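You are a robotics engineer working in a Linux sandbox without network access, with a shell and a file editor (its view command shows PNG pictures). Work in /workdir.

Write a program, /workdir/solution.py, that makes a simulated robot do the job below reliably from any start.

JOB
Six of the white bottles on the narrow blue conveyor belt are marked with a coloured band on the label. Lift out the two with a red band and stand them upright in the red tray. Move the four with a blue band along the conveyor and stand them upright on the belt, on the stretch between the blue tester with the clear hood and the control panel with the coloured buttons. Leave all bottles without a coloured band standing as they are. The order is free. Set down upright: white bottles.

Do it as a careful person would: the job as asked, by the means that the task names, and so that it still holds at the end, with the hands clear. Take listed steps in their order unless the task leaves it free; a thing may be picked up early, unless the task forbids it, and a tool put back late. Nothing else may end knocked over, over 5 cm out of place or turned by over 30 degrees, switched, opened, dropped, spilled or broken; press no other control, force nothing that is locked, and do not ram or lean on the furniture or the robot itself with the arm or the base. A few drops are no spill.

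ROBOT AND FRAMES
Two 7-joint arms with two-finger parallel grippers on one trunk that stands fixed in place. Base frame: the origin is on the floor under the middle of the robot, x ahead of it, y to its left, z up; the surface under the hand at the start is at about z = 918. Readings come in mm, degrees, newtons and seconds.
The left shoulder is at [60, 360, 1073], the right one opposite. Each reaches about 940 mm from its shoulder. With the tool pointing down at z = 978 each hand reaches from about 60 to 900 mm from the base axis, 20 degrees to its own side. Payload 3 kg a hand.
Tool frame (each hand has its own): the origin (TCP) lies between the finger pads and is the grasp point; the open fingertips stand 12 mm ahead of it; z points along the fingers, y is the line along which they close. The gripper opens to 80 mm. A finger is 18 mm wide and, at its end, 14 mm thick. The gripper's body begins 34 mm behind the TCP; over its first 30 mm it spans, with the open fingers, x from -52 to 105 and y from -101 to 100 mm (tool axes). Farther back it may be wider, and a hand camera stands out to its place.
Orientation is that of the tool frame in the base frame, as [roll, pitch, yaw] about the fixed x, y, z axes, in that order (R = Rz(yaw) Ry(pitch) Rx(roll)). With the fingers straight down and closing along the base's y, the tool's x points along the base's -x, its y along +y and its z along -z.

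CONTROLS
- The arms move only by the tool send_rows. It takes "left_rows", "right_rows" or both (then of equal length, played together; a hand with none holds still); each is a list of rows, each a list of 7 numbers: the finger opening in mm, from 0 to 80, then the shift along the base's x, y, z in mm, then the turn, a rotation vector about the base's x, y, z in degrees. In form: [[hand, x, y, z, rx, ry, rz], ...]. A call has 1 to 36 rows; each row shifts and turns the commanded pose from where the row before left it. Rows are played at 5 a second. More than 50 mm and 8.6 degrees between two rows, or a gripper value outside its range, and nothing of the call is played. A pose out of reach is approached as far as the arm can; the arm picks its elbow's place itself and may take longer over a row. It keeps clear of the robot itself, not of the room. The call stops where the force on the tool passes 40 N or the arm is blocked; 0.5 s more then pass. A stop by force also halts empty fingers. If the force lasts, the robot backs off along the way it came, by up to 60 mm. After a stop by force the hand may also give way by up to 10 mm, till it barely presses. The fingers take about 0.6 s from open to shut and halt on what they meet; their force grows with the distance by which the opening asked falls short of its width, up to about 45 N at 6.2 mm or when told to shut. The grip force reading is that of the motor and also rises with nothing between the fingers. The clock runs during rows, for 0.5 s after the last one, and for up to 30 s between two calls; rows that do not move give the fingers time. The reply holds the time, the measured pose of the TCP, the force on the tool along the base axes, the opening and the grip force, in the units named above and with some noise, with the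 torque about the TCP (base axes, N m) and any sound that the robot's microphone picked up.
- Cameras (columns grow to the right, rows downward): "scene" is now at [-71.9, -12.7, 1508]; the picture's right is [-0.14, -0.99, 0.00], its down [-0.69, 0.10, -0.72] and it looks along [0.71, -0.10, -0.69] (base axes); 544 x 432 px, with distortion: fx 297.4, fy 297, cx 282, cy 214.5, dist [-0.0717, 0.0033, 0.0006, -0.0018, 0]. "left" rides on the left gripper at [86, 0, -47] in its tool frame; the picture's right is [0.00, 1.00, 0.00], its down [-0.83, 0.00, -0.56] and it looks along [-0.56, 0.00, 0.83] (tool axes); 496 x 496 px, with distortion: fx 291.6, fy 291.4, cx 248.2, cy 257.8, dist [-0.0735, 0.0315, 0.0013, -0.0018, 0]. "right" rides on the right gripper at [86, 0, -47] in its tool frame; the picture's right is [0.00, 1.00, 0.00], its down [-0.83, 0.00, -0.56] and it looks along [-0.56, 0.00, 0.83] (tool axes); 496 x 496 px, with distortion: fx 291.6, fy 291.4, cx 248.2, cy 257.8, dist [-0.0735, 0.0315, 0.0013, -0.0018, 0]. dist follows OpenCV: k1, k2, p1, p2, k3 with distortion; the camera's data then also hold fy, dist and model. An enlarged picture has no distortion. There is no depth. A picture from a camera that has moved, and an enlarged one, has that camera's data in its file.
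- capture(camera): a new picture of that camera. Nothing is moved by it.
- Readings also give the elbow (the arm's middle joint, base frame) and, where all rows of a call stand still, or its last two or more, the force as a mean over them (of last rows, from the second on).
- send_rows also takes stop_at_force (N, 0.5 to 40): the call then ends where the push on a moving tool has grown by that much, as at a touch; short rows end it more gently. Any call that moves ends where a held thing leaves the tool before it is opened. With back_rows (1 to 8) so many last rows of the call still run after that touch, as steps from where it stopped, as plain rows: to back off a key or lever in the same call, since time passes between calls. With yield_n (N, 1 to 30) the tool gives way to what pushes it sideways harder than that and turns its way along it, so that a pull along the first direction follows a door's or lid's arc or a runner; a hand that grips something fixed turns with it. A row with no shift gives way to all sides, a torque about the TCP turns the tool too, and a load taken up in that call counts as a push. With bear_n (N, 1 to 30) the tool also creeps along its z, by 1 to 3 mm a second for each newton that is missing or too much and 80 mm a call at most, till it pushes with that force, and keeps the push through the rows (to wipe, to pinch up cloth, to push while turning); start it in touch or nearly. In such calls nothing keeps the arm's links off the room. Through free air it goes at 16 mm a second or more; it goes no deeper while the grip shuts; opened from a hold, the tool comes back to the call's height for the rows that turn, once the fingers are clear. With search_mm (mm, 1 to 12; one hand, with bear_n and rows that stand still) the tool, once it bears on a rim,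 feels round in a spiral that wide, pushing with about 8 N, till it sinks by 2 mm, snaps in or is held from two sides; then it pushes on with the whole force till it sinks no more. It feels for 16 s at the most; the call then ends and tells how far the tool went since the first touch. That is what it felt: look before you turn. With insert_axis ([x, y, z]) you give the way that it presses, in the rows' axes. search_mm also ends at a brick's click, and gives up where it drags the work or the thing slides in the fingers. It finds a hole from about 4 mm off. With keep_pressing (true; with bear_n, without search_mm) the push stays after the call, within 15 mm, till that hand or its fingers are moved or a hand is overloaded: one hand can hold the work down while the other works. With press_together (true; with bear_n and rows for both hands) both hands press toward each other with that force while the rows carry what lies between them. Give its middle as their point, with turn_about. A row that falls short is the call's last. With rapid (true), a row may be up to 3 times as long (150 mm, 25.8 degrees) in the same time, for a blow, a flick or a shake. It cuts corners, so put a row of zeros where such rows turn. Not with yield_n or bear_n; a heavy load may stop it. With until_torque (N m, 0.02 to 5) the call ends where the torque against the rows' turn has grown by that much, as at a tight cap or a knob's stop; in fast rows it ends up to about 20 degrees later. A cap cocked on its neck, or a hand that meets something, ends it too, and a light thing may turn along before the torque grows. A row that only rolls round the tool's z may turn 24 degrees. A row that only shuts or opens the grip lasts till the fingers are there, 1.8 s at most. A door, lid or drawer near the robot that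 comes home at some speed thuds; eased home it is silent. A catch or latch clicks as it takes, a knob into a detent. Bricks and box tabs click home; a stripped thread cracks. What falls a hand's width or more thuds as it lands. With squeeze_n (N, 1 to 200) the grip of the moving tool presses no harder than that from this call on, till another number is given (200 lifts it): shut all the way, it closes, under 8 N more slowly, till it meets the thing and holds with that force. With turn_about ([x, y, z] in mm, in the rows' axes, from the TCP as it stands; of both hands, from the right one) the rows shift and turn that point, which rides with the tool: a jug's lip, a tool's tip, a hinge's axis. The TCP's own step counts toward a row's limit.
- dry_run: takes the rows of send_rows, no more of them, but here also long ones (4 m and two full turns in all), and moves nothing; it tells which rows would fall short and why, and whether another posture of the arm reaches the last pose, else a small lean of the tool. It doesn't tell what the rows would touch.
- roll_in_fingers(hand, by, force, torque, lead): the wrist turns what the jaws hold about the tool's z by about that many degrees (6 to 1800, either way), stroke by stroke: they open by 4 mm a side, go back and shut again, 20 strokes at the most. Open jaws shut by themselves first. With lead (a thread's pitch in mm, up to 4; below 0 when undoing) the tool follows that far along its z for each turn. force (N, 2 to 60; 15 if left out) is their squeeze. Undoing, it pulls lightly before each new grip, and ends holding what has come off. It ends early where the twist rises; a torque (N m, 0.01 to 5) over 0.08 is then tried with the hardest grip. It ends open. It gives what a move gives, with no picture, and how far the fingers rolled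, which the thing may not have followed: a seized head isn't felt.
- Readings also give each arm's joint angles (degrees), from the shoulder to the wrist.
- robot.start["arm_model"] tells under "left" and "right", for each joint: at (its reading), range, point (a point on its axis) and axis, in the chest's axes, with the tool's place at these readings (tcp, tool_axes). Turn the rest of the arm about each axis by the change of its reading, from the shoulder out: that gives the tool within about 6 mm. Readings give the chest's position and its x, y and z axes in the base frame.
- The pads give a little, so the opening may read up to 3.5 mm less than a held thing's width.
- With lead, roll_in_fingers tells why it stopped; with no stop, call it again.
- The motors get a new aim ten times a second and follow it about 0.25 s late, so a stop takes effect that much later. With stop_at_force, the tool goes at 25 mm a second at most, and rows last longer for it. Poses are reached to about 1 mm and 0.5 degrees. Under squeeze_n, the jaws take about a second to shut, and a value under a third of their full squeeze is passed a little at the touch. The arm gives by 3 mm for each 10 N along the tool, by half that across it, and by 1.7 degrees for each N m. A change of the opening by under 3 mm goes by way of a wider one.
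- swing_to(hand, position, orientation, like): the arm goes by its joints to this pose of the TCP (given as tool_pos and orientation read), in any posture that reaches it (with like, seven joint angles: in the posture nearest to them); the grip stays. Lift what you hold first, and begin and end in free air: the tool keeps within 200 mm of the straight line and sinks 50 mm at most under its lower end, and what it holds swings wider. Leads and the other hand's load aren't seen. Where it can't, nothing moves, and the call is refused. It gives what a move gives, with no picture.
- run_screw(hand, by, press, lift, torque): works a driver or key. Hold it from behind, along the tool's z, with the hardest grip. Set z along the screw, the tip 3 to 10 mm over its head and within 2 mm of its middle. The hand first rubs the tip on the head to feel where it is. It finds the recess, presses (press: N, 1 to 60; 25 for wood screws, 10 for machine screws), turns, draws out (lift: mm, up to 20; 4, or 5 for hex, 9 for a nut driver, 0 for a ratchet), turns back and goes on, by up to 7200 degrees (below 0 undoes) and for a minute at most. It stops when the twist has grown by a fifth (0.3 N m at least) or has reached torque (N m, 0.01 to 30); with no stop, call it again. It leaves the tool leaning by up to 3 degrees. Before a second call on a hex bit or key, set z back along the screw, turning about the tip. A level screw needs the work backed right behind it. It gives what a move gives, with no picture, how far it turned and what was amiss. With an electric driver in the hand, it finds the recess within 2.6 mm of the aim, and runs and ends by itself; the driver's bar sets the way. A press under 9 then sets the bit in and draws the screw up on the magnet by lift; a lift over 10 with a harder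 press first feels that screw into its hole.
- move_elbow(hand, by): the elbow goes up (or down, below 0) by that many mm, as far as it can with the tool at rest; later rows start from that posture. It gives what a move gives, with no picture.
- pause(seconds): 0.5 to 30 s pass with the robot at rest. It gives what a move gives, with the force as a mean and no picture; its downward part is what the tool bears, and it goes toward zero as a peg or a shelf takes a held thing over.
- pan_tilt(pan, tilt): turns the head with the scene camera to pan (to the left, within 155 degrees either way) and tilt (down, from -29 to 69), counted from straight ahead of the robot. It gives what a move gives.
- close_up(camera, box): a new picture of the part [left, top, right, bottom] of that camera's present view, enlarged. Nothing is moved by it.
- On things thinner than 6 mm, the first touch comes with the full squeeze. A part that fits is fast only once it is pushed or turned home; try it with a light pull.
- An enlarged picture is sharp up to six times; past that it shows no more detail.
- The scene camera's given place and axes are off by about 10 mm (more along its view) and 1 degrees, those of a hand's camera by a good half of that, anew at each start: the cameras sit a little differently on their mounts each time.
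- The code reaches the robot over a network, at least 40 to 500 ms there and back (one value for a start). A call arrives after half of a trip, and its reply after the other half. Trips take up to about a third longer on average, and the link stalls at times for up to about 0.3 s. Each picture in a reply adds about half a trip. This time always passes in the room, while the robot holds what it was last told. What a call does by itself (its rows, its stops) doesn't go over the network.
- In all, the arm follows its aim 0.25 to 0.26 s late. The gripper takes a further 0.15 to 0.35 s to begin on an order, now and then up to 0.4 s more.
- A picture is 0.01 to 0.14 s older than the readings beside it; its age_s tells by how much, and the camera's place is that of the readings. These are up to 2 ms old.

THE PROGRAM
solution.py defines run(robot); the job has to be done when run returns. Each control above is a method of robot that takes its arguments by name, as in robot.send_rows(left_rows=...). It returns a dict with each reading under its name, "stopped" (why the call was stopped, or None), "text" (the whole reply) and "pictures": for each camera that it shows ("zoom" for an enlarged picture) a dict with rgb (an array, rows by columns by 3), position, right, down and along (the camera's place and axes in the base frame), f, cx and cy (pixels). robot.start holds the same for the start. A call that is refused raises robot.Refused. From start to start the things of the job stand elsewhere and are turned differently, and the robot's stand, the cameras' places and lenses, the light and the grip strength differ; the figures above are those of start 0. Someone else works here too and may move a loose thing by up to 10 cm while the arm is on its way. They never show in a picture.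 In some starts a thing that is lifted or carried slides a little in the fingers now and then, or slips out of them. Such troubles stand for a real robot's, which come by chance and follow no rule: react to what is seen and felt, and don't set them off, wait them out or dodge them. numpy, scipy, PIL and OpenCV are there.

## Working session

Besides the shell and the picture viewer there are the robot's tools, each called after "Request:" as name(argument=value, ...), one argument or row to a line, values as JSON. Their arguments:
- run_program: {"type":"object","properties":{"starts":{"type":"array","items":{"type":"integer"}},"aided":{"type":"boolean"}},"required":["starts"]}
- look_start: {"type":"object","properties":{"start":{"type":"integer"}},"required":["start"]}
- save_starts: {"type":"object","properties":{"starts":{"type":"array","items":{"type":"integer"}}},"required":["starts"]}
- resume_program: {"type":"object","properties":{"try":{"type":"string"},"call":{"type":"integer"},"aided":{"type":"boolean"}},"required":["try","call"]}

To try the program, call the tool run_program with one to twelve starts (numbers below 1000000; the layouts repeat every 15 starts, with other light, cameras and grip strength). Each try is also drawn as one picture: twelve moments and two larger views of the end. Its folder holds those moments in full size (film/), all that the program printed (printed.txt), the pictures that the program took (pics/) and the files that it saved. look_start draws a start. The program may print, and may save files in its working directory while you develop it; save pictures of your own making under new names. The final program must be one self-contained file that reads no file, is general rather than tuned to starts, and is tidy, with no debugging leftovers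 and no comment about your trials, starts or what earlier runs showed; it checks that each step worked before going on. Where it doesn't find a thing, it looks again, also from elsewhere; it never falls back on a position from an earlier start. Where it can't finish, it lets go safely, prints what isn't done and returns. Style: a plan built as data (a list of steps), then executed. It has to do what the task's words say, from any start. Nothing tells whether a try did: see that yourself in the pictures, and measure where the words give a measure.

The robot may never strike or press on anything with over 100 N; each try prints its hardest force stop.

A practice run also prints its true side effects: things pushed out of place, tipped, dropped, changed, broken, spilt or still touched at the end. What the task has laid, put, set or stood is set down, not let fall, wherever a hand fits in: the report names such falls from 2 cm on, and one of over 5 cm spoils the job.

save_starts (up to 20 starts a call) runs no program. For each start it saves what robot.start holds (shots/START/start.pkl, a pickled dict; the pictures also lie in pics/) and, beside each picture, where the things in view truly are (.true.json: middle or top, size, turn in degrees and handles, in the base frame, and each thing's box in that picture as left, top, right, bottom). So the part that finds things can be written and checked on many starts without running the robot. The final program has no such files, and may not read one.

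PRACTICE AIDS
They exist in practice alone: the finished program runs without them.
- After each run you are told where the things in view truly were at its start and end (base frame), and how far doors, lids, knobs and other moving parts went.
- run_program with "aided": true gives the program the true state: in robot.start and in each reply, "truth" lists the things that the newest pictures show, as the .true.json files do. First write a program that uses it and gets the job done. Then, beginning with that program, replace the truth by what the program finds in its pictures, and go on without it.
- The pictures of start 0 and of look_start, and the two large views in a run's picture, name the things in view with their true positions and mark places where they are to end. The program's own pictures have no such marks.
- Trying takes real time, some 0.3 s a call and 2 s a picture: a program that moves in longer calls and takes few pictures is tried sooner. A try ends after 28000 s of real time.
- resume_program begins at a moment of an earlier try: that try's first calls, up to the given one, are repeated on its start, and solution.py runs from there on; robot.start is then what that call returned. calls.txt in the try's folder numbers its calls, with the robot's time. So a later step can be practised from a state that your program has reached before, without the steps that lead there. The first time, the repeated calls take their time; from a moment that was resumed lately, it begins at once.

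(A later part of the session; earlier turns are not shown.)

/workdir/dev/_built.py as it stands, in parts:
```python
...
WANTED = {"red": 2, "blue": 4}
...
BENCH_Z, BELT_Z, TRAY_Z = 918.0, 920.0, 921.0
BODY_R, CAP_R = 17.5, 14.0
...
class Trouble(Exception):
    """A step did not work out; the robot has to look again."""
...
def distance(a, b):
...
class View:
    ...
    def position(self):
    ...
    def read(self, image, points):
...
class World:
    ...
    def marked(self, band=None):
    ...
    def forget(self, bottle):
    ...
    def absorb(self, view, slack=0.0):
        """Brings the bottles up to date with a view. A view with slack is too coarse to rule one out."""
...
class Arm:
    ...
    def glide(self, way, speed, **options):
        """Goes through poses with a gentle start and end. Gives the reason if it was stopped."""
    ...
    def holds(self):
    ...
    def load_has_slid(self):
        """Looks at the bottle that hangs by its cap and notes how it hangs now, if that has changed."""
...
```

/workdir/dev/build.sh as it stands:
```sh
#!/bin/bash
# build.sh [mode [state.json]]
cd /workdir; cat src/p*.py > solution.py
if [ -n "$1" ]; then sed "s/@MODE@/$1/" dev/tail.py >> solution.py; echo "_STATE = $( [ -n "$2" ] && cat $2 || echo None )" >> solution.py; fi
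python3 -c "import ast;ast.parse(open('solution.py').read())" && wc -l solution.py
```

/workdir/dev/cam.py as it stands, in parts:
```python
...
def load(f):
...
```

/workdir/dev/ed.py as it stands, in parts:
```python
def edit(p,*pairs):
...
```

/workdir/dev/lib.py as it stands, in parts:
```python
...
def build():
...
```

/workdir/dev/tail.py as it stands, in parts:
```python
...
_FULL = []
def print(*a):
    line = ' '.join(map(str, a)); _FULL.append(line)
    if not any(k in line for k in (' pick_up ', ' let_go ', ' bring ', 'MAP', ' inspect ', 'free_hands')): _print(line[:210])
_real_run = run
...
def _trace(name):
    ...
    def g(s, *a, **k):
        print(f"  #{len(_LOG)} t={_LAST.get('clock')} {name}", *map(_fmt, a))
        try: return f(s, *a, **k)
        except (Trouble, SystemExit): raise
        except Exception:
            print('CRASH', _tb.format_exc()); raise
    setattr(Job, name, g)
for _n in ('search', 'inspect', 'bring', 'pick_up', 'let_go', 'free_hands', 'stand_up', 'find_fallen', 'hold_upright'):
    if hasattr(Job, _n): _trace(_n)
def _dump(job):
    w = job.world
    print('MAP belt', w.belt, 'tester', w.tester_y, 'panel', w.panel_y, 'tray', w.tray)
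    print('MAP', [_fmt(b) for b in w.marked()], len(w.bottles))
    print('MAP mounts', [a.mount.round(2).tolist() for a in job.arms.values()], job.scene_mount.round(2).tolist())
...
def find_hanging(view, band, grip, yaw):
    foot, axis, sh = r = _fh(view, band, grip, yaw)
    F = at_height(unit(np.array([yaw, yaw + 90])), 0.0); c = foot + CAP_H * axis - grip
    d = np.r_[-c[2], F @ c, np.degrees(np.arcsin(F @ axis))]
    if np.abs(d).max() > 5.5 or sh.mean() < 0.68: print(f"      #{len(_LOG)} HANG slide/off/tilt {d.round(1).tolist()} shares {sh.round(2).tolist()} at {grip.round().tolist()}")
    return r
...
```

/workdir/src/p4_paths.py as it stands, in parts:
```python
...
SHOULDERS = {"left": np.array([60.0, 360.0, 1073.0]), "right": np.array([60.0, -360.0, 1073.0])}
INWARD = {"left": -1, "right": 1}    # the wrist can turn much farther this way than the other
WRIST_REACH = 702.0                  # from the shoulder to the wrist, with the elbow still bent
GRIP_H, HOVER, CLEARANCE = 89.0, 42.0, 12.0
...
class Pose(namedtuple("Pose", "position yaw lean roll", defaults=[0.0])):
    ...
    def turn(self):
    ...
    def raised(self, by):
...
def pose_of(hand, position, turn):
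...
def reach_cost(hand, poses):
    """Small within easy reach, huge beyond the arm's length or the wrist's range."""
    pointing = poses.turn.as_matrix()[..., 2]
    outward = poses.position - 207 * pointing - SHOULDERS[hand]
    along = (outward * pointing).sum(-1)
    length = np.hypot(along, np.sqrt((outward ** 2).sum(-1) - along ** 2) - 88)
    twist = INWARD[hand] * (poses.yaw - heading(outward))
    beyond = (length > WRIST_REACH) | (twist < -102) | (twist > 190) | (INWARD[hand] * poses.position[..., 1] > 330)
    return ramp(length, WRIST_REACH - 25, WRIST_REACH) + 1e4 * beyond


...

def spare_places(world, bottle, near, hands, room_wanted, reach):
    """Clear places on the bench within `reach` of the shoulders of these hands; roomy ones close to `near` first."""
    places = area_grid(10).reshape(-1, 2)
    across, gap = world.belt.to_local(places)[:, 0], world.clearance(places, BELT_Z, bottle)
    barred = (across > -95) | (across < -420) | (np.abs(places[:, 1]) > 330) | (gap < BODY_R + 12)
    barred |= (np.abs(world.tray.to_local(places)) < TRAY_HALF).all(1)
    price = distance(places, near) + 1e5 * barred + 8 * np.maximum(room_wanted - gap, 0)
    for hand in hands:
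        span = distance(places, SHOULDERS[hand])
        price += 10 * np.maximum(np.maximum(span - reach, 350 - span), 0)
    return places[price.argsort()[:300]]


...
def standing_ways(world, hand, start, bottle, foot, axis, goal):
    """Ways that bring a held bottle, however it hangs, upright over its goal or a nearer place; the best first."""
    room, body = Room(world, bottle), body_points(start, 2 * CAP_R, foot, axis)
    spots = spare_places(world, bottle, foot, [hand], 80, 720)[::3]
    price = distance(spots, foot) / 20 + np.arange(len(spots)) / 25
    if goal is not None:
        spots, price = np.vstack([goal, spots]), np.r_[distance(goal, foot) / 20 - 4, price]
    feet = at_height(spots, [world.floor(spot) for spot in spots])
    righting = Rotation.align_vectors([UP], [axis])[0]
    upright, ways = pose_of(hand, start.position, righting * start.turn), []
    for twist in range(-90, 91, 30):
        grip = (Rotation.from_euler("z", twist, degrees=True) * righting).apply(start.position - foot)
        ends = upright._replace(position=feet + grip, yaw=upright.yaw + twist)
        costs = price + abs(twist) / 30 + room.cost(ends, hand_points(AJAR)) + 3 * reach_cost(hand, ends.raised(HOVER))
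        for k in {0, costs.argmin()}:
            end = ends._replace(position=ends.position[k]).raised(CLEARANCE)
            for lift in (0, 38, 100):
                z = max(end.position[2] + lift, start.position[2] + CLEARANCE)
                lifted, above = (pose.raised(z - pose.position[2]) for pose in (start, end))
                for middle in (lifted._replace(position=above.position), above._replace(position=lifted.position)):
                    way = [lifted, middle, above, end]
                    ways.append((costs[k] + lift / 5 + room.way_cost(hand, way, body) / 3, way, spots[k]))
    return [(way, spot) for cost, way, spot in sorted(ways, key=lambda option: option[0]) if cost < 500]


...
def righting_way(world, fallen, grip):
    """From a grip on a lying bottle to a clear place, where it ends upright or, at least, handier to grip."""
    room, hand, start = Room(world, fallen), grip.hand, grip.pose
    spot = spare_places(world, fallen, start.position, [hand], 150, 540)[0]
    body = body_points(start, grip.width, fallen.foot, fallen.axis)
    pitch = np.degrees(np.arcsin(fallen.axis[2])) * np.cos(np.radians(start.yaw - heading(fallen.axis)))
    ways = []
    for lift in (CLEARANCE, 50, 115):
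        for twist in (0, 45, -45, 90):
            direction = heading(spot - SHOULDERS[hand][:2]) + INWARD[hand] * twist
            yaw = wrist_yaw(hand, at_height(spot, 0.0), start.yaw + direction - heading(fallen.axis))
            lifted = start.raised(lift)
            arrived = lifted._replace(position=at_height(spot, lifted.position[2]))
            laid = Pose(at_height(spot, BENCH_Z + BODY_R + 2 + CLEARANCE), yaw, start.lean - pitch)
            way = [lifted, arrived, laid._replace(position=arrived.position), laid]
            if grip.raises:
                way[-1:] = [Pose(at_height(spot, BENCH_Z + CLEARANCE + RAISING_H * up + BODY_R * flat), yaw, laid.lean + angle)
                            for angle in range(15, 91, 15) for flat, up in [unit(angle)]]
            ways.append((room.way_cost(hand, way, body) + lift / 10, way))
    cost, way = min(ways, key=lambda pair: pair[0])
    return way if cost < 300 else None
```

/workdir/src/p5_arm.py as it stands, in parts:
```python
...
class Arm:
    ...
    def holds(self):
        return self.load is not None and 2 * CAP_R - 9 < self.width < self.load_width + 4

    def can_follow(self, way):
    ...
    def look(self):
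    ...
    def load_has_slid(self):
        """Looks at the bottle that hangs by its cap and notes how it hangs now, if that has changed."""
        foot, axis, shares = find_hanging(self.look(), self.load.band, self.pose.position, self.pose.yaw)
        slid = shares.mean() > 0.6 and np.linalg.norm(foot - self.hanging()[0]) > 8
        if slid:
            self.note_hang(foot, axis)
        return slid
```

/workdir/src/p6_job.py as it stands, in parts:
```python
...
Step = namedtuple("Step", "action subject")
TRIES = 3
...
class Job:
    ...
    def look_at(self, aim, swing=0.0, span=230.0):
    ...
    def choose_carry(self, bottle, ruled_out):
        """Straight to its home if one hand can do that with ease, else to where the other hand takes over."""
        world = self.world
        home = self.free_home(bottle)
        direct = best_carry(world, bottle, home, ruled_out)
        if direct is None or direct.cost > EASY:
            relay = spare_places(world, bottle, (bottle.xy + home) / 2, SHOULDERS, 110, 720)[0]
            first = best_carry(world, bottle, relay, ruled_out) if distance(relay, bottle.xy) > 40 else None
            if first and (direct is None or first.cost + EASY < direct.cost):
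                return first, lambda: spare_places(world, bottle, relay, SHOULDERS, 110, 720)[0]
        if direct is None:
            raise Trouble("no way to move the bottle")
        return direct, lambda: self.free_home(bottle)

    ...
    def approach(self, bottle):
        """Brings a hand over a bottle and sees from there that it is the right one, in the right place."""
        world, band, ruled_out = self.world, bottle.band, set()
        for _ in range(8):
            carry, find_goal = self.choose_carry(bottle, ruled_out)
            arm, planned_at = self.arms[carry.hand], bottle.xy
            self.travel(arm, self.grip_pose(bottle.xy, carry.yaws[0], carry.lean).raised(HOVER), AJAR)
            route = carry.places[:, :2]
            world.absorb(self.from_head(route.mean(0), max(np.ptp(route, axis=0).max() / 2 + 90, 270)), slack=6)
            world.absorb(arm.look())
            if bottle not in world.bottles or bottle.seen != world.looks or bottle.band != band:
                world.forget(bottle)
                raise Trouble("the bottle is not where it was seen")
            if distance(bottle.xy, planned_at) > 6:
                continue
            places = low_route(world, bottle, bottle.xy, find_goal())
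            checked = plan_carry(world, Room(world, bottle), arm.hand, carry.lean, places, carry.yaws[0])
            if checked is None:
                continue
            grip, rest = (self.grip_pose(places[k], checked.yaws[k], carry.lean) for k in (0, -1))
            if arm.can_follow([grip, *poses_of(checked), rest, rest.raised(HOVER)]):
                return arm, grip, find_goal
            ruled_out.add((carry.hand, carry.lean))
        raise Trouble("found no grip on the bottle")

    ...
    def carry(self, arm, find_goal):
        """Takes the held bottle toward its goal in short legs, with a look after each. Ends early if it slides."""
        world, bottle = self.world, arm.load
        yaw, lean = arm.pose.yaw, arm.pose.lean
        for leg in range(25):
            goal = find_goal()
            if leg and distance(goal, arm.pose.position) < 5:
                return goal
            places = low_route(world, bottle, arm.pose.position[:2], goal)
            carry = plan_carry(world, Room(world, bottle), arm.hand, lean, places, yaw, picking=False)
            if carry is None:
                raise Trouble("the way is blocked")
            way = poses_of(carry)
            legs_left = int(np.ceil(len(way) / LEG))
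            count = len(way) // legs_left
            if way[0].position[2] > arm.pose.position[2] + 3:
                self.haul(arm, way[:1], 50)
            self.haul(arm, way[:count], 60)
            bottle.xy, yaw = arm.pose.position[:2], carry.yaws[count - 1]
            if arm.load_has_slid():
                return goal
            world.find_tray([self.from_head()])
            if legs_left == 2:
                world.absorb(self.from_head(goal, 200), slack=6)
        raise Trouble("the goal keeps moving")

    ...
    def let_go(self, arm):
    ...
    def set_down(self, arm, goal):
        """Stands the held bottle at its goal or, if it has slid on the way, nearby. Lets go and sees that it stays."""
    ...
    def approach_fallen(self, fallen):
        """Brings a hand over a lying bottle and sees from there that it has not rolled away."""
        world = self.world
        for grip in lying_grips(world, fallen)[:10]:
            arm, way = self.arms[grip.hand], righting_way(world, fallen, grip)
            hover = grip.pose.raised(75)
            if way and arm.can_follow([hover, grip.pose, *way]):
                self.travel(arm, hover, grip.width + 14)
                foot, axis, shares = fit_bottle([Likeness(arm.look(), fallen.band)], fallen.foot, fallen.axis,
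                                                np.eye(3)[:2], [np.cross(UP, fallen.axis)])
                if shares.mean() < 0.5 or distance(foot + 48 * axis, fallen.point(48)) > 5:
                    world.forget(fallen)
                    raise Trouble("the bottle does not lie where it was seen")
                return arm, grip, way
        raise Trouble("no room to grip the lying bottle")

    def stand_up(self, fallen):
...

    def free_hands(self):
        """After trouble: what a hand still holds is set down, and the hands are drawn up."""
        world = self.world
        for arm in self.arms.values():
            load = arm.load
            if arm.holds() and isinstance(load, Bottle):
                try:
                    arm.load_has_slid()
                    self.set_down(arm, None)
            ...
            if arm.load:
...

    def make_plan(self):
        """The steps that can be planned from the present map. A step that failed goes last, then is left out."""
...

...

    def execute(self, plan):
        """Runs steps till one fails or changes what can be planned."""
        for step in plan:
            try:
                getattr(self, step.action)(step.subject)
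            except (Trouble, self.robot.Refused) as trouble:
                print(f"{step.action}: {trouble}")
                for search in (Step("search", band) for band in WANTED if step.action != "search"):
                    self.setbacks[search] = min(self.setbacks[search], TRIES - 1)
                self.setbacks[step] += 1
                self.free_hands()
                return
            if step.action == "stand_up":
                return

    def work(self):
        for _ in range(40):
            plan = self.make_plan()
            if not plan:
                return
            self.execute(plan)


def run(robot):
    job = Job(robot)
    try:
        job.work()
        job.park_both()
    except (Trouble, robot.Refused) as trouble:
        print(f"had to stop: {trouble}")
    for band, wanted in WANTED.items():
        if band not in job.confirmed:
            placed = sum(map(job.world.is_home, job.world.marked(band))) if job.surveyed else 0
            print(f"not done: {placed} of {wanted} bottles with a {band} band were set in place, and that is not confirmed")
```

```bash
cd /workdir; sed -n 1,16p src/p4_paths.py; cat dev/ed.py; cat dev/t10.py; cat dev/t6.py; ls runs; ls runs/015* | head -20; cat dev/lib.py
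```

```text
# ---------------------------------------------------------------- the hand and its paths

SHOULDERS = {"left": np.array([60.0, 360.0, 1073.0]), "right": np.array([60.0, -360.0, 1073.0])}
INWARD = {"left": -1, "right": 1}    # the wrist can turn much farther this way than the other
WRIST_REACH = 702.0                  # from the shoulder to the wrist, with the elbow still bent
GRIP_H, HOVER, CLEARANCE = 89.0, 42.0, 12.0
WIDE, AJAR = 80.0, 42.0              # finger openings for looking and for going round a cap
CAMERA, CAMERA_SLANT = np.array([86.0, 0.0, -47.0]), 34.0
PAD_MIDDLE = np.array([0.0, 5.8, 4.0])    # from the middle of a pad's face
HAND_BOXES = [((-32, -103, -100), (32, 103, -34)), ((-52, -25, -100), (-32, 25, -34)),
              ((64, -20, -85), (106, 20, -34)), ((-55, -55, -170), (55, 55, -100))]
MARGINS = ((3.0, 1e4), (6.0, 6.0), (10.0, 1.5), (16.0, 0.4))     # (gap, cost of having less than that)
YAWS = np.arange(-127.5, 128, 7.5)
LEANS = (0, 8, 15, 21, 27)
EASY = 9.0                           # a carry that costs less than this is better than changing hands
RAISING_LEAN, RAISING_H = -40.0, 92.0     # the grip from which a lying bottle can be swung upright
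def edit(p,*pairs):
    s=open('/workdir/'+p).read()
    for a,b in pairs:
        assert s.count(a)==1,(p,a,s.count(a))
        s=s.replace(a,b)
    open('/workdir/'+p,'w').write(s)
import sys; sys.path.insert(0,'dev')
from lib import *; import subprocess
L=load_run(sys.argv[1]); fs=[L[int(n)-1]['file']+'.png' for n in sys.argv[4:]]
subprocess.run(['python3','dev/mont.py','dev/a.png',sys.argv[2],sys.argv[3],*fs])
import sys; sys.path.insert(0,'dev')
from lib import *
L=load_run(sys.argv[1]); a,b=int(sys.argv[2]),int(sys.argv[3])
for n,e in enumerate(L[a-1:b],a):
    r=e['reply']
    if e['name']=='send_rows':
        h='left' if 'left_rows' in e['args'] else 'right'
        print(n,h,len(e['args'][h+'_rows']),r['clock'],r[h+'_tool_pos'],r[h+'_grip_width'],'elbow',r[h+'_elbow'],'q',np.round(r[h+'_joint angles']).astype(int).tolist(), 'STOP' if r['stopped'] else '')
    else: print(n,e['name'],(e['file'] or '').split('/')[-1])
002_start1
003_start0
004_start0
006_start0
006_start10
006_start9
007_start0
007_start10
007_start9
008_start0
008_start10
009_start10
010_start10
011_start10
012_start10
013_start45
013_start46
013_start47
013_start48
013_start49
014_start47
014_start50
014_start51
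014_start52
015_start45
015_start47
015_start49
015_start52
runs/015_start45:
calls.txt
film
film.png
full.txt
log.pkl
pics
printed.txt
solution.py
start.pkl
state_251.txt
state_258.txt

runs/015_start47:
calls.txt
film
film.png
full.txt
log.pkl
pics
import glob, types, sys, json, pickle, numpy as np
np.set_printoptions(suppress=True, precision=2, linewidth=170)
def build():
    src=''.join(open(f).read() for f in sorted(glob.glob('/workdir/src/p*.py')))
    m=types.ModuleType('S'); sys.modules['S']=m; open('/workdir/dev/_built.py','w').write(src)
    exec(compile(src,'/workdir/dev/_built.py','exec'),m.__dict__); return m
def truth(i):
    seen={}
    for c in ['scene','left','right']:
        for t in json.load(open(f'/workdir/shots/{i%15}/pics/000_{c}.true.json'))['things']:
            p=t.get('centre',t.get('top')); seen[(t['name'],tuple(p))]=t
    X0,Y0,_=[p for (n,p) in seen if n.startswith('belt')][0]
    B=[(p[0],p[1],'red' if n[0]=='r' else 'blue') for (n,p) in seen if n.endswith('bottle') and n[0] in 'rs']
    B+=[(X0+2,Y0+v,None) for v in [417,552]+list(range(642,1200,45))]
    B+=[(X0-720+x,Y0+330+y,None) for x,y in [(554,318),(615,318),(496,321),(616,400),(496,478),(497,401),(554,482),(555,402),(616,481)]]
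    tray=[(p[0],p[1],t['yaw']) for (n,p),t in seen.items() if 'tray' in n][0]
    return dict(X0=X0,Y0=Y0,B=B,tray=tray)
def picture(f):
    from PIL import Image
    p=json.load(open(f+'.json')); p['rgb']=np.array(Image.open(f+'.png').convert('RGB')); return p

def load_run(d):
    """log entries with pictures filled in; also the last readings before each call"""
    import os
    log=pickle.load(open(d+'/log.pkl','rb'))
    files=sorted(f[:-4] for f in glob.glob(d+'/pics/*.png') if not os.path.basename(f).startswith('000'))
    k=0; out=[]; last=None
    for n,a,r in log:
        if 'left_tool_pos' in r: last=r
        f=None
        if r.get('pictures'):
            f=files[k]; k+=1
        out.append(dict(name=n,args=a,reply=r,file=f,last=last))
    return out
def view_of(S,e,mount):
    from PIL import Image
    cam=list(e['reply']['pictures'])[0]
    p=dict(e['reply']['pictures'][cam]); p['rgb']=np.array(Image.open(e['file']+'.png').convert('RGB'))
    class R:
        start=e['last']
        def capture(s,camera): return {'pictures':{camera:p}}
    if cam in('left','right'):
        a=S.Arm(R(),cam); a.mount=mount; v=a.look(); v.arm=a; v.rgb=p['rgb']; return v
    v=S.View(p,mount); v.rgb=p['rgb']; return v

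class Replay:
    """plays a run's logged replies back to a program"""
    class Refused(Exception): pass
    def __init__(s,d,upto=10**9):
        s.L=load_run(d); s.n=0; s.upto=min(upto,len(s.L))
        s.start=pickle.load(open(d+'/start.pkl','rb')) if glob.glob(d+'/start.pkl') else pickle.load(open('/workdir/shots/%s/start.pkl'%d.split('start')[1],'rb'))
    def __getattr__(s,name):
        def f(**k):
            from PIL import Image
            if s.n>=s.upto: raise SystemExit
            e=s.L[s.n]; s.n+=1
            assert e['name']==name,(s.n,e['name'],name)
            r=dict(e['reply'])
            if e['file']:
                c=list(r['pictures'])[0]; r['pictures']={c:dict(r['pictures'][c],rgb=np.array(Image.open(e['file']+'.png').convert('RGB')))}
            return r
        return f
def module_of(d):
    src=open(d+'/solution.py').read().split('# ======== development')[0]
    m=types.ModuleType('S'); sys.modules['S']=m; exec(compile(src,d+'/solution.py','exec'),m.__dict__); return m

def mounts_of(d):
    import ast
    line=[l for l in open(d+('/full.txt' if glob.glob(d+'/full.txt') else '/printed.txt')) if l.startswith('MAP mounts')][0][11:]
    a,b=line.split(']] '); a=ast.literal_eval(a+']]')
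    return dict(left=np.array(a[0]),right=np.array(a[1]),scene=np.array(ast.literal_eval(b)))
```

```bash
cd /workdir; cat runs/015_start52/printed.txt | cut -c1-220; python3 dev/t10.py runs/015_start52 2 0.8 315
```

```text
      #42 stop: stopped in row 14 (right hand): the held thing left the tool; the commanded pose is now the measured one | [735.2, -97.4, 1022.5] w=0.2 F=[-0.9, 0.0, 0.3]
bring: right arm stopped in row 14 (right hand): the held thing left the tool; the commanded pose is now the measured one
  #44 t=85.5 search blue
  #46 t=87.6 find_fallen blue [670.0, -71.0, 936.0]
  #50 t=93.2 stand_up fallen blue mid=[671.5, -70.3, 935.5] head=-157 up=0.00
  #63 t=123.7 search blue
  #67 t=135.4 find_fallen blue [349.0, 80.0, 936.0]
  #71 t=141.0 stand_up fallen blue mid=[350.8, 78.6, 935.5] head=147 up=0.00
stand_up: left arm fell short
      #213 HANG slide/off/tilt [14.0, -1.5, 0.0, 0.4, 0.5] shares [0.9599999785423279, 0.5600000023841858, 0.9700000286102295, 0.9399999976158142, 0.5600000023841858] at [674.0, 257.0, 1020.0]
  #213 t=355.3 hold_upright left@[674.5, 257.3, 1019.6] w=27.2 [537.0, -150.0]
      #217 HANG slide/off/tilt [13.5, -1.5, 0.5, 0.0, 0.0] shares [0.9399999976158142, 0.6200000047683716, 0.9700000286102295, 0.9399999976158142, 0.5699999928474426] at [669.0, 260.0, 1034.0]
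  #299 t=470.7 stand_up fallen blue mid=[350.8, 78.6, 935.5] head=147 up=0.00
      #300 left hand would fall short: row 14, 15, 17 (row 14: joint 4, 7 at its end (1 is at the shoulder); short by 26.0 mm and 7.0 degrees; another posture of the arm reaches the last pose)
stand_up: the bottle does not stand where it was set
  #315 t=501.1 search blue
END 362
```

```bash
cd /workdir; cat runs/015_start47/printed.txt | cut -c1-220; python3 dev/t6.py runs/015_start47 88 102
```

```text
      #71 HANG slide/off/tilt [9.5, 1.0, 0.0, -0.0, 1.0] shares [0.9399999976158142, 0.5799999833106995, 0.949999988079071, 0.9700000286102295, 0.4699999988079071] at [627.0, -211.0, 1019.0]
  #71 t=122.7 hold_upright right@[627.3, -211.2, 1018.8] w=27.0 [440.0, -390.0]
      #75 HANG slide/off/tilt [8.5, 1.0, 0.0, -0.0, -0.5] shares [0.9399999976158142, 0.6000000238418579, 0.949999988079071, 0.9599999785423279, 0.47999998927116394] at [620.0, -211.0, 1030.0]
      #95 HANG slide/off/tilt [-1.0, 0.0, -3.0, -24.5, 35.8] shares [1.0, 0.0, 0.949999988079071, 0.23000000417232513, 0.2800000011920929] at [541.0, -346.0, 1054.0]
      #98 stop: stopped in row 1 (right hand): the held thing left the tool; the commanded pose is now the measured one | [540.7, -346.1, 1053.4] w=0.0 F=[0.6, 1.0, 0.2]
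bring: right arm stopped in row 1 (right hand): the held thing left the tool; the commanded pose is now the measured one
  #100 t=164.2 search red
END 294
88 right 3 149.6 [621.8, -207.3, 1007.8] 27.5 elbow [198.1, -353.9, 1370.7] q [-16, 11, 33, 116, -7, 55, 20] 
89 right 4 151.2 [621.7, -208.7, 1019.0] 27.5 elbow [192.2, -353.9, 1373.1] q [-16, 10, 33, 115, -7, 56, 20] 
90 right 10 153.8 [613.9, -291.9, 1040.4] 27.5 elbow [164.1, -359.7, 1381.3] q [-22, 4, 29, 118, -3, 58, 9] 
91 capture 107_right
92 capture 109_scene
93 right 4 156.4 [613.9, -290.0, 1053.6] 27.5 elbow [157.0, -356.6, 1383.7] q [-22, 3, 29, 118, -2, 59, 8] 
94 right 10 159.1 [540.6, -346.1, 1053.7] 20.7 elbow [87.1, -327.9, 1396.6] q [-28, -12, 29, 133, 6, 57, -3] 
95 capture 112_right
96 capture 113_scene
97 close_up 114_zoom
98 right 14 161.3 [540.7, -346.1, 1053.4] 0.0 elbow [87.1, -327.9, 1396.6] q [-28, -12, 29, 133, 6, 57, -3] STOP
99 right 3 162.9 [540.7, -346.1, 1053.5] 41.8 elbow [87.1, -327.9, 1396.6] q [-28, -12, 29, 133, 6, 57, -3] 
100 right 3 164.2 [540.4, -345.9, 1063.2] 41.8 elbow [78.4, -325.7, 1397.3] q [-28, -13, 29, 132, 7, 59, -4] 
101 right 5 165.8 [506.3, -348.9, 1152.8] 79.9 elbow [29.1, -307.9, 1392.9] q [-26, -23, 24, 128, 10, 73, -8] 
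102 capture 119_right
```

View /workdir/dev/a.png

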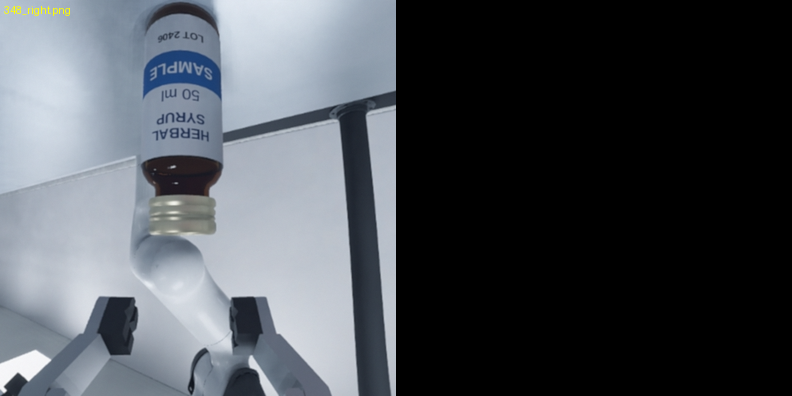

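```bash
cd /workdir; cat > dev/t17.py <<'E'
import sys; sys.path.insert(0,'dev')
from lib import *
S=build()
rows=[]
for d in glob.glob('runs/015*'):
    for n,a,r in pickle.load(open(d+'/log.pkl','rb')):
        for h in ('left','right'):
            if h+'_rows' in a:
                p=S.pose_of(h,np.array(r[h+'_tool_pos']),S.Rotation.from_euler('xyz',r[h+'_orientation'],degrees=True))
                pt=p.turn.as_matrix()[:,2]; o=p.position-207*pt-S.SHOULDERS[h]; al=o@pt
                rows.append((r[h+'_joint angles'][3],np.hypot(al,np.sqrt(o@o-al*al)-88)))
rows=np.array(rows)
for lo in range(30,180,10):
    m=(rows[:,0]>=lo)&(rows[:,0]<lo+10)
    if m.any(): print(lo,m.sum(),rows[m,1].min().round(),rows[m,1].max().round())
E
python3 dev/t17.py; grep -h HANG runs/015*/full.txt | wc -l; cat dev/t13.py
```

```text
16
import sys,time; sys.path.insert(0,'dev')
from lib import *; S=build(); import cv2
from t11 import held_truth
rows=[]
for d in sys.argv[1:]:
    L=load_run(d); M=mounts_of(d)
    for n,e in enumerate(L,1):
        if e['name']=='capture' and e['args']['camera']!='scene':
            h=e['args']['camera']; last=e['last']
            if not 20<last[h+'_grip_width']<31: continue
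            v=view_of(S,e,M[h]); p=v.arm.pose; r=held_truth(e,h)
            t0=time.time()
            bands=['red' if r[0]['name'][0]=='r' else 'blue'] if r else ['red','blue']
            foot,ax,sh=max((S.find_hanging(v,b,p.position,p.yaw) for b in bands),key=lambda f:f[2].mean())
            F=S.at_height(S.unit(np.array([p.yaw,p.yaw+90])),0.0)
            def desc(foot,ax):
                c=foot+88.5*ax-p.position; return np.r_[-c[2],F@c,np.degrees(np.arcsin(F@ax))]
            est=desc(foot,ax); tr=np.zeros(5)
            if r and r[1]:
                cap=np.array(r[1]['centre']); a=S.normed(cap-np.array(r[0]['centre']))
                if r[0]['tilt']<1: a=S.UP
                tr=desc(cap-88.5*a,a)
            if tr[0]<5 and est[0]<7: rows.append(np.r_[est-tr,sh])
            if tr[0]>5 or np.abs(est-tr).max()>5 or sh.mean()<0.6: print(d[-7:],n,h,'est',est.round(1),'true',tr.round(1),sh,'lean %.0f t=%.2f'%(p.lean,time.time()-t0))
rows=np.array(rows); print(len(rows)); print('mean',rows.mean(0)); print('sd  ',rows.std(0)); print('min ',rows.min(0)); print('max ',rows.max(0))Traceback (most recent call last):
  File "/workdir/dev/t17.py", line 9, in <module>
    p=S.pose_of(h,np.array(r[h+'_tool_pos']),S.Rotation.from_euler('xyz',r[h+'_orientation'],degrees=True))
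                           ~^^^^^^^^^^^^^^^
KeyError: 'right_tool_pos'
```

```bash
cd /workdir; sed -i "s/if h+'_rows' in a:/if h+'_rows' in a and n=='send_rows':/" dev/t17.py; python3 dev/t17.py; python3 dev/t13.py runs/015_start47 runs/015_start49 runs/015_start52 runs/015_start45 2>&1 | tail -32
```

```text
50 11 689.0 697.0
60 54 665.0 687.0
70 105 640.0 668.0
80 124 611.0 643.0
90 107 576.0 613.0
100 69 540.0 578.0
110 41 480.0 537.0
120 19 442.0 488.0
130 90 397.0 446.0
140 7 346.0 394.0
150 9 310.0 342.0
160 3 223.0 247.0
170 5 170.0 217.0
start47 71 right est [9.5 1.5 0.  0.5 1. ] true [10.8  1.2 -0.3  0.   0. ] [0.94 0.57 0.93 0.97 0.5 ] lean -0 t=0.18
start47 75 right est [ 8.5  1.   0.  -0.  -0.5] true [10.2  1.8  0.7  0.   0. ] [0.94 0.6  0.95 0.96 0.48] lean -0 t=0.18
start47 95 right est [ -1.    0.   -3.  -24.5  35.8] true [42.7  1.4 -2.9  0.  -4.2] [1.   0.   0.95 0.23 0.28] lean 0 t=0.27
start49 47 right est [15.5  3.  -0.  -0.5 -0.5] true [13.5  0.8  0.4 -1.4  0. ] [0.89 0.74 0.95 0.83 0.5 ] lean 8 t=0.22
start49 51 right est [15.   2.5 -0.  -0.   0.5] true [13.4  0.5  0.1 -1.4  1.4] [0.94 0.61 0.97 0.9  0.57] lean 8 t=0.16
start49 91 left est [12.5  1.   0.5  1.6 -6.5] true [11.6 -0.8  0.5  0.1 -6.8] [0.93 0.68 0.96 0.94 0.59] lean 8 t=0.22
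start49 95 left est [12.5  1.  -1.5  0.  -0.5] true [12.2 -0.2 -0.8 -1.1 -0.8] [0.94 0.67 0.96 0.96 0.59] lean 10 t=0.26
start49 205 right est [14.   1.5 -0.5  1.  -0.5] true [11.7 -0.2  0.6  0.   0. ] [0.93 0.58 0.93 0.92 0.52] lean 0 t=0.24
start49 209 right est [13.5  1.5 -0.5 -0.   0.5] true [12.3  0.2 -0.2 -0.7  1.2] [0.95 0.53 0.94 0.91 0.56] lean 1 t=0.26
start49 224 right est [16.  -2.5 -0.   3.  -2.1] true [14.1 -5.5  0.6  0.7 -1.2] [0.94 0.52 0.9  0.93 0.54] lean 0 t=0.25
start49 228 right est [15.5 -2.5 -0.  -0.5  0. ] true [14.7 -4.8 -0.6 -3.  -0.2] [0.84 0.59 0.91 0.93 0.52] lean 3 t=0.22
start52 213 left est [14.  -1.5  0.   0.4  0.5] true [12.6 -1.8 -0.3  0.   0. ] [0.96 0.56 0.97 0.94 0.56] lean 0 t=0.22
start52 217 left est [13.5 -1.5  0.5  0.   0. ] true [12.5 -1.2  0.1  0.   0. ] [0.94 0.62 0.97 0.94 0.58] lean 0 t=0.20
start52 311 right est [ 5.5  5.5 -4.   1.2 -3.1] true [ 6.1  4.3 -0.6  1.9 -0.4] [0.96 0.69 0.96 0.72 0.64] lean 50 t=0.25
start45 155 right est [12.   3.5  0.   1.   0. ] true [10.8  2.7 -0.1  0.   0. ] [0.94 0.59 0.94 0.86 0.56] lean 0 t=0.19
start45 159 right est [11.   3.5  0.   0.1  0. ] true [10.6  2.4  0.2 -1.2 -0.7] [0.87 0.65 0.93 0.93 0.53] lean 1 t=0.18
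start45 246 right est [6.  4.  1.5 2.1 1. ] true [ 0.9 -0.6  0.  -1.2 -0.7] [0.81 0.72 0.95 0.85 0.52] lean -1 t=0.18
119
mean [ 2.09  1.54 -0.05  0.63  0.08  0.91  0.7   0.96  0.87  0.55]
sd   [0.85 0.94 0.55 0.56 0.66 0.04 0.06 0.01 0.04 0.04]
min  [ 0.1  -0.93 -1.44 -0.52 -1.56  0.77  0.58  0.92  0.7   0.46]
max  [5.1  4.58 1.79 3.26 2.61 0.96 0.88 0.98 0.96 0.64]
```

```bash
cd /workdir; cp -r src dev/src_v3; cat > dev/e1.py <<'E'
import sys; sys.path.insert(0,'dev')
from ed import edit
edit('src/p4_paths.py',
("WRIST_REACH = 702.0                  # from the shoulder to the wrist, with the elbow still bent",
 "WRIST_REACH = (265.0, 702.0)         # from the shoulder to the wrist, with the elbow clear of its two ends"),
("""    beyond = (length > WRIST_REACH) | (twist < -102) | (twist > 190) | (INWARD[hand] * poses.position[..., 1] > 330)
    return ramp(length, WRIST_REACH - 25, WRIST_REACH) + 1e4 * beyond
""","""    near, far = WRIST_REACH
    beyond = (length < near) | (length > far) | (twist < -102) | (twist > 190) | (INWARD[hand] * poses.position[..., 1] > 330)
    return ramp(length, near + 70, near) + ramp(length, far - 25, far) + 1e4 * beyond
"""),
("""def spare_places(world, bottle, near, hands, room_wanted, reach):
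    \"\"\"Clear places on the bench within `reach` of the shoulders of these hands; roomy ones close to `near` first.\"\"\"""",
"""def spare_places(world, bottle, near, hands, room_wanted, reach=(350, 720)):
    \"\"\"Clear places on the bench within `reach` of the shoulders of these hands; roomy ones close to `near` first.\"\"\""""),
("""    price = distance(places, near) + 1e5 * barred + 8 * np.maximum(room_wanted - gap, 0)
""","""    price = distance(places, near) + 1e5 * barred + 8 * np.maximum(room_wanted - gap, 0) + 3 * np.maximum(420 - places[:, 0], 0)
"""),
("np.maximum(np.maximum(span - reach, 350 - span), 0)","np.maximum(np.maximum(span - reach[1], reach[0] - span), 0)"),
("spare_places(world, bottle, foot, [hand], 80, 720)","spare_places(world, bottle, foot, [hand], 80)"),
("[hand], 150, 540)[0]","[hand], 150, (470, 560))[0]"),
)
edit('src/p5_arm.py',
("2 * CAP_R - 9 < self.width","2 * CAP_R - 5 < self.width"),
("slid = shares.mean() > 0.6 and","slid = shares.mean() > 0.6 and shares.min() > 0.25 and"),
)
edit('src/p6_job.py',
("SHOULDERS, 110, 720)[0]\n            first","SHOULDERS, 110)[0]\n            first"),
("relay, SHOULDERS, 110, 720)[0]","relay, SHOULDERS, 110)[0]"),
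("""        world.absorb(arm.look())
        if bottle.seen != world.looks:
            world.forget(bottle)
""","""        looks = world.looks
        if abs(arm.pose.lean) < 35:
            world.absorb(arm.look())
        if bottle.seen <= looks and bottle in world.bottles:
            self.look_at(bottle.xy)
        if bottle.seen <= looks:
            world.forget(bottle)
"""),
("""                    raise Trouble("the bottle does not lie where it was seen")
                return arm, grip, way
""","""                    raise Trouble("the bottle does not lie where it was seen")
                if arm.can_follow([grip.pose, *way]):
                    return arm, grip, way
"""),
)
s=open('dev/tail.py').read().replace("{sh.round(2).tolist()}","{sh.astype(float).round(2).tolist()}"); open('dev/tail.py','w').write(s)
E
python3 dev/e1.py; python3 -c "
import numpy as np
def ramp(values, low, high): return np.clip((values - low) / (high - low), 0, 1)
print(ramp(np.array([250,300,335,400.]),335,265))"
```

```text
[ 1.   0.5 -0.   0. ]
```

```bash
cd /workdir; cat > dev/e2.py <<'E'
import sys; sys.path.insert(0,'dev')
from ed import edit
s=open('src/p6_job.py').read()
a=s.index("    def free_hands(self):"); b=s.index("    def make_plan(self):")
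s=s[:a]+'''    def free_hand(self, arm):
        """After trouble: what a hand still holds is set down, and the hand is drawn up."""
        load = arm.load
        if arm.holds() and isinstance(load, Bottle):
            attempt("setting down", lambda: (arm.load_has_slid(), self.set_down(arm, None)))
        if arm.holds():
            arm.glide([arm.pose.raised(BENCH_Z + 15 - arm.pose.position[2])], 15, stop_at_force=3)
        if arm.load:
            self.world.forget(load)
            self.let_go(arm)
        elif arm.pose.position[2] < BELT_Z + GRIP_H + HOVER - 8:
            arm.glide([arm.pose.raised(BELT_Z + GRIP_H + HOVER - arm.pose.position[2])], 50)

'''+s[b:]
a=s.index("    def execute(self, plan):")
s=s[:a]+'''    def execute(self, plan):
        """Runs steps till one fails or changes what can be planned."""
        for step in plan:
            if not attempt(step.action, getattr(self, step.action), step.subject):
                for search in (Step("search", band) for band in WANTED if step.action != "search"):
                    self.setbacks[search] = min(self.setbacks[search], TRIES - 1)
                self.setbacks[step] += 1
                for arm in self.arms.values():
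                    attempt("letting go", self.free_hand, arm)
                return
            if step.action == "stand_up":
                return

    def work(self):
        for _ in range(40):
            plan = self.make_plan()
            if not plan:
                return
            self.execute(plan)


def attempt(name, action, *arguments):
    """Runs an action and tells whether it worked. If not, it prints why."""
    try:
        action(*arguments)
    except Exception as trouble:
        print(f"{name}: {trouble}")
        return False
    return True


def run(robot):
    job = Job(robot)
    attempt("planning", job.work)
    attempt("clearing the hands", job.park_both)
    for band, wanted in WANTED.items():
        if band not in job.confirmed:
            placed = sum(map(job.world.is_home, job.world.marked(band))) if job.surveyed else 0
            print(f"not done: {placed} of {wanted} bottles with a {band} band were set in place, and that is not confirmed")
'''
s=s.replace('''            attempt("setting down", lambda: (arm.load_has_slid(), self.set_down(arm, None)))
''','''            arm.load_has_slid()
            attempt("setting down", self.set_down, arm, None)
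''')
open('src/p6_job.py','w').write(s)
t=open('dev/tail.py').read()
t=t.replace("'free_hands', 'stand_up'","'free_hand', 'stand_up'").replace("' inspect ', 'free_hands')","' inspect ', ' free_hand ')")
t=t.replace("def _dump(job):",'''_attempt = attempt
def attempt(name, action, *a):
    def g(*a):
        try: action(*a)
        except Trouble: raise
        except Exception:
            print('CRASH', _tb.format_exc().replace('\\n', ' | ')[-200:]); _FULL.append(_tb.format_exc()); raise
    return _attempt(name, g, *a)
def _dump(job):''')
t=t.replace("""        try: return f(s, *a, **k)
        except (Trouble, SystemExit): raise
        except Exception:
            print('CRASH', _tb.format_exc()); raise
""","""        return f(s, *a, **k)
""")
open('dev/tail.py','w').write(t)
E
python3 dev/e2.py; dev/build.sh full
```

```text
1675 solution.py
```

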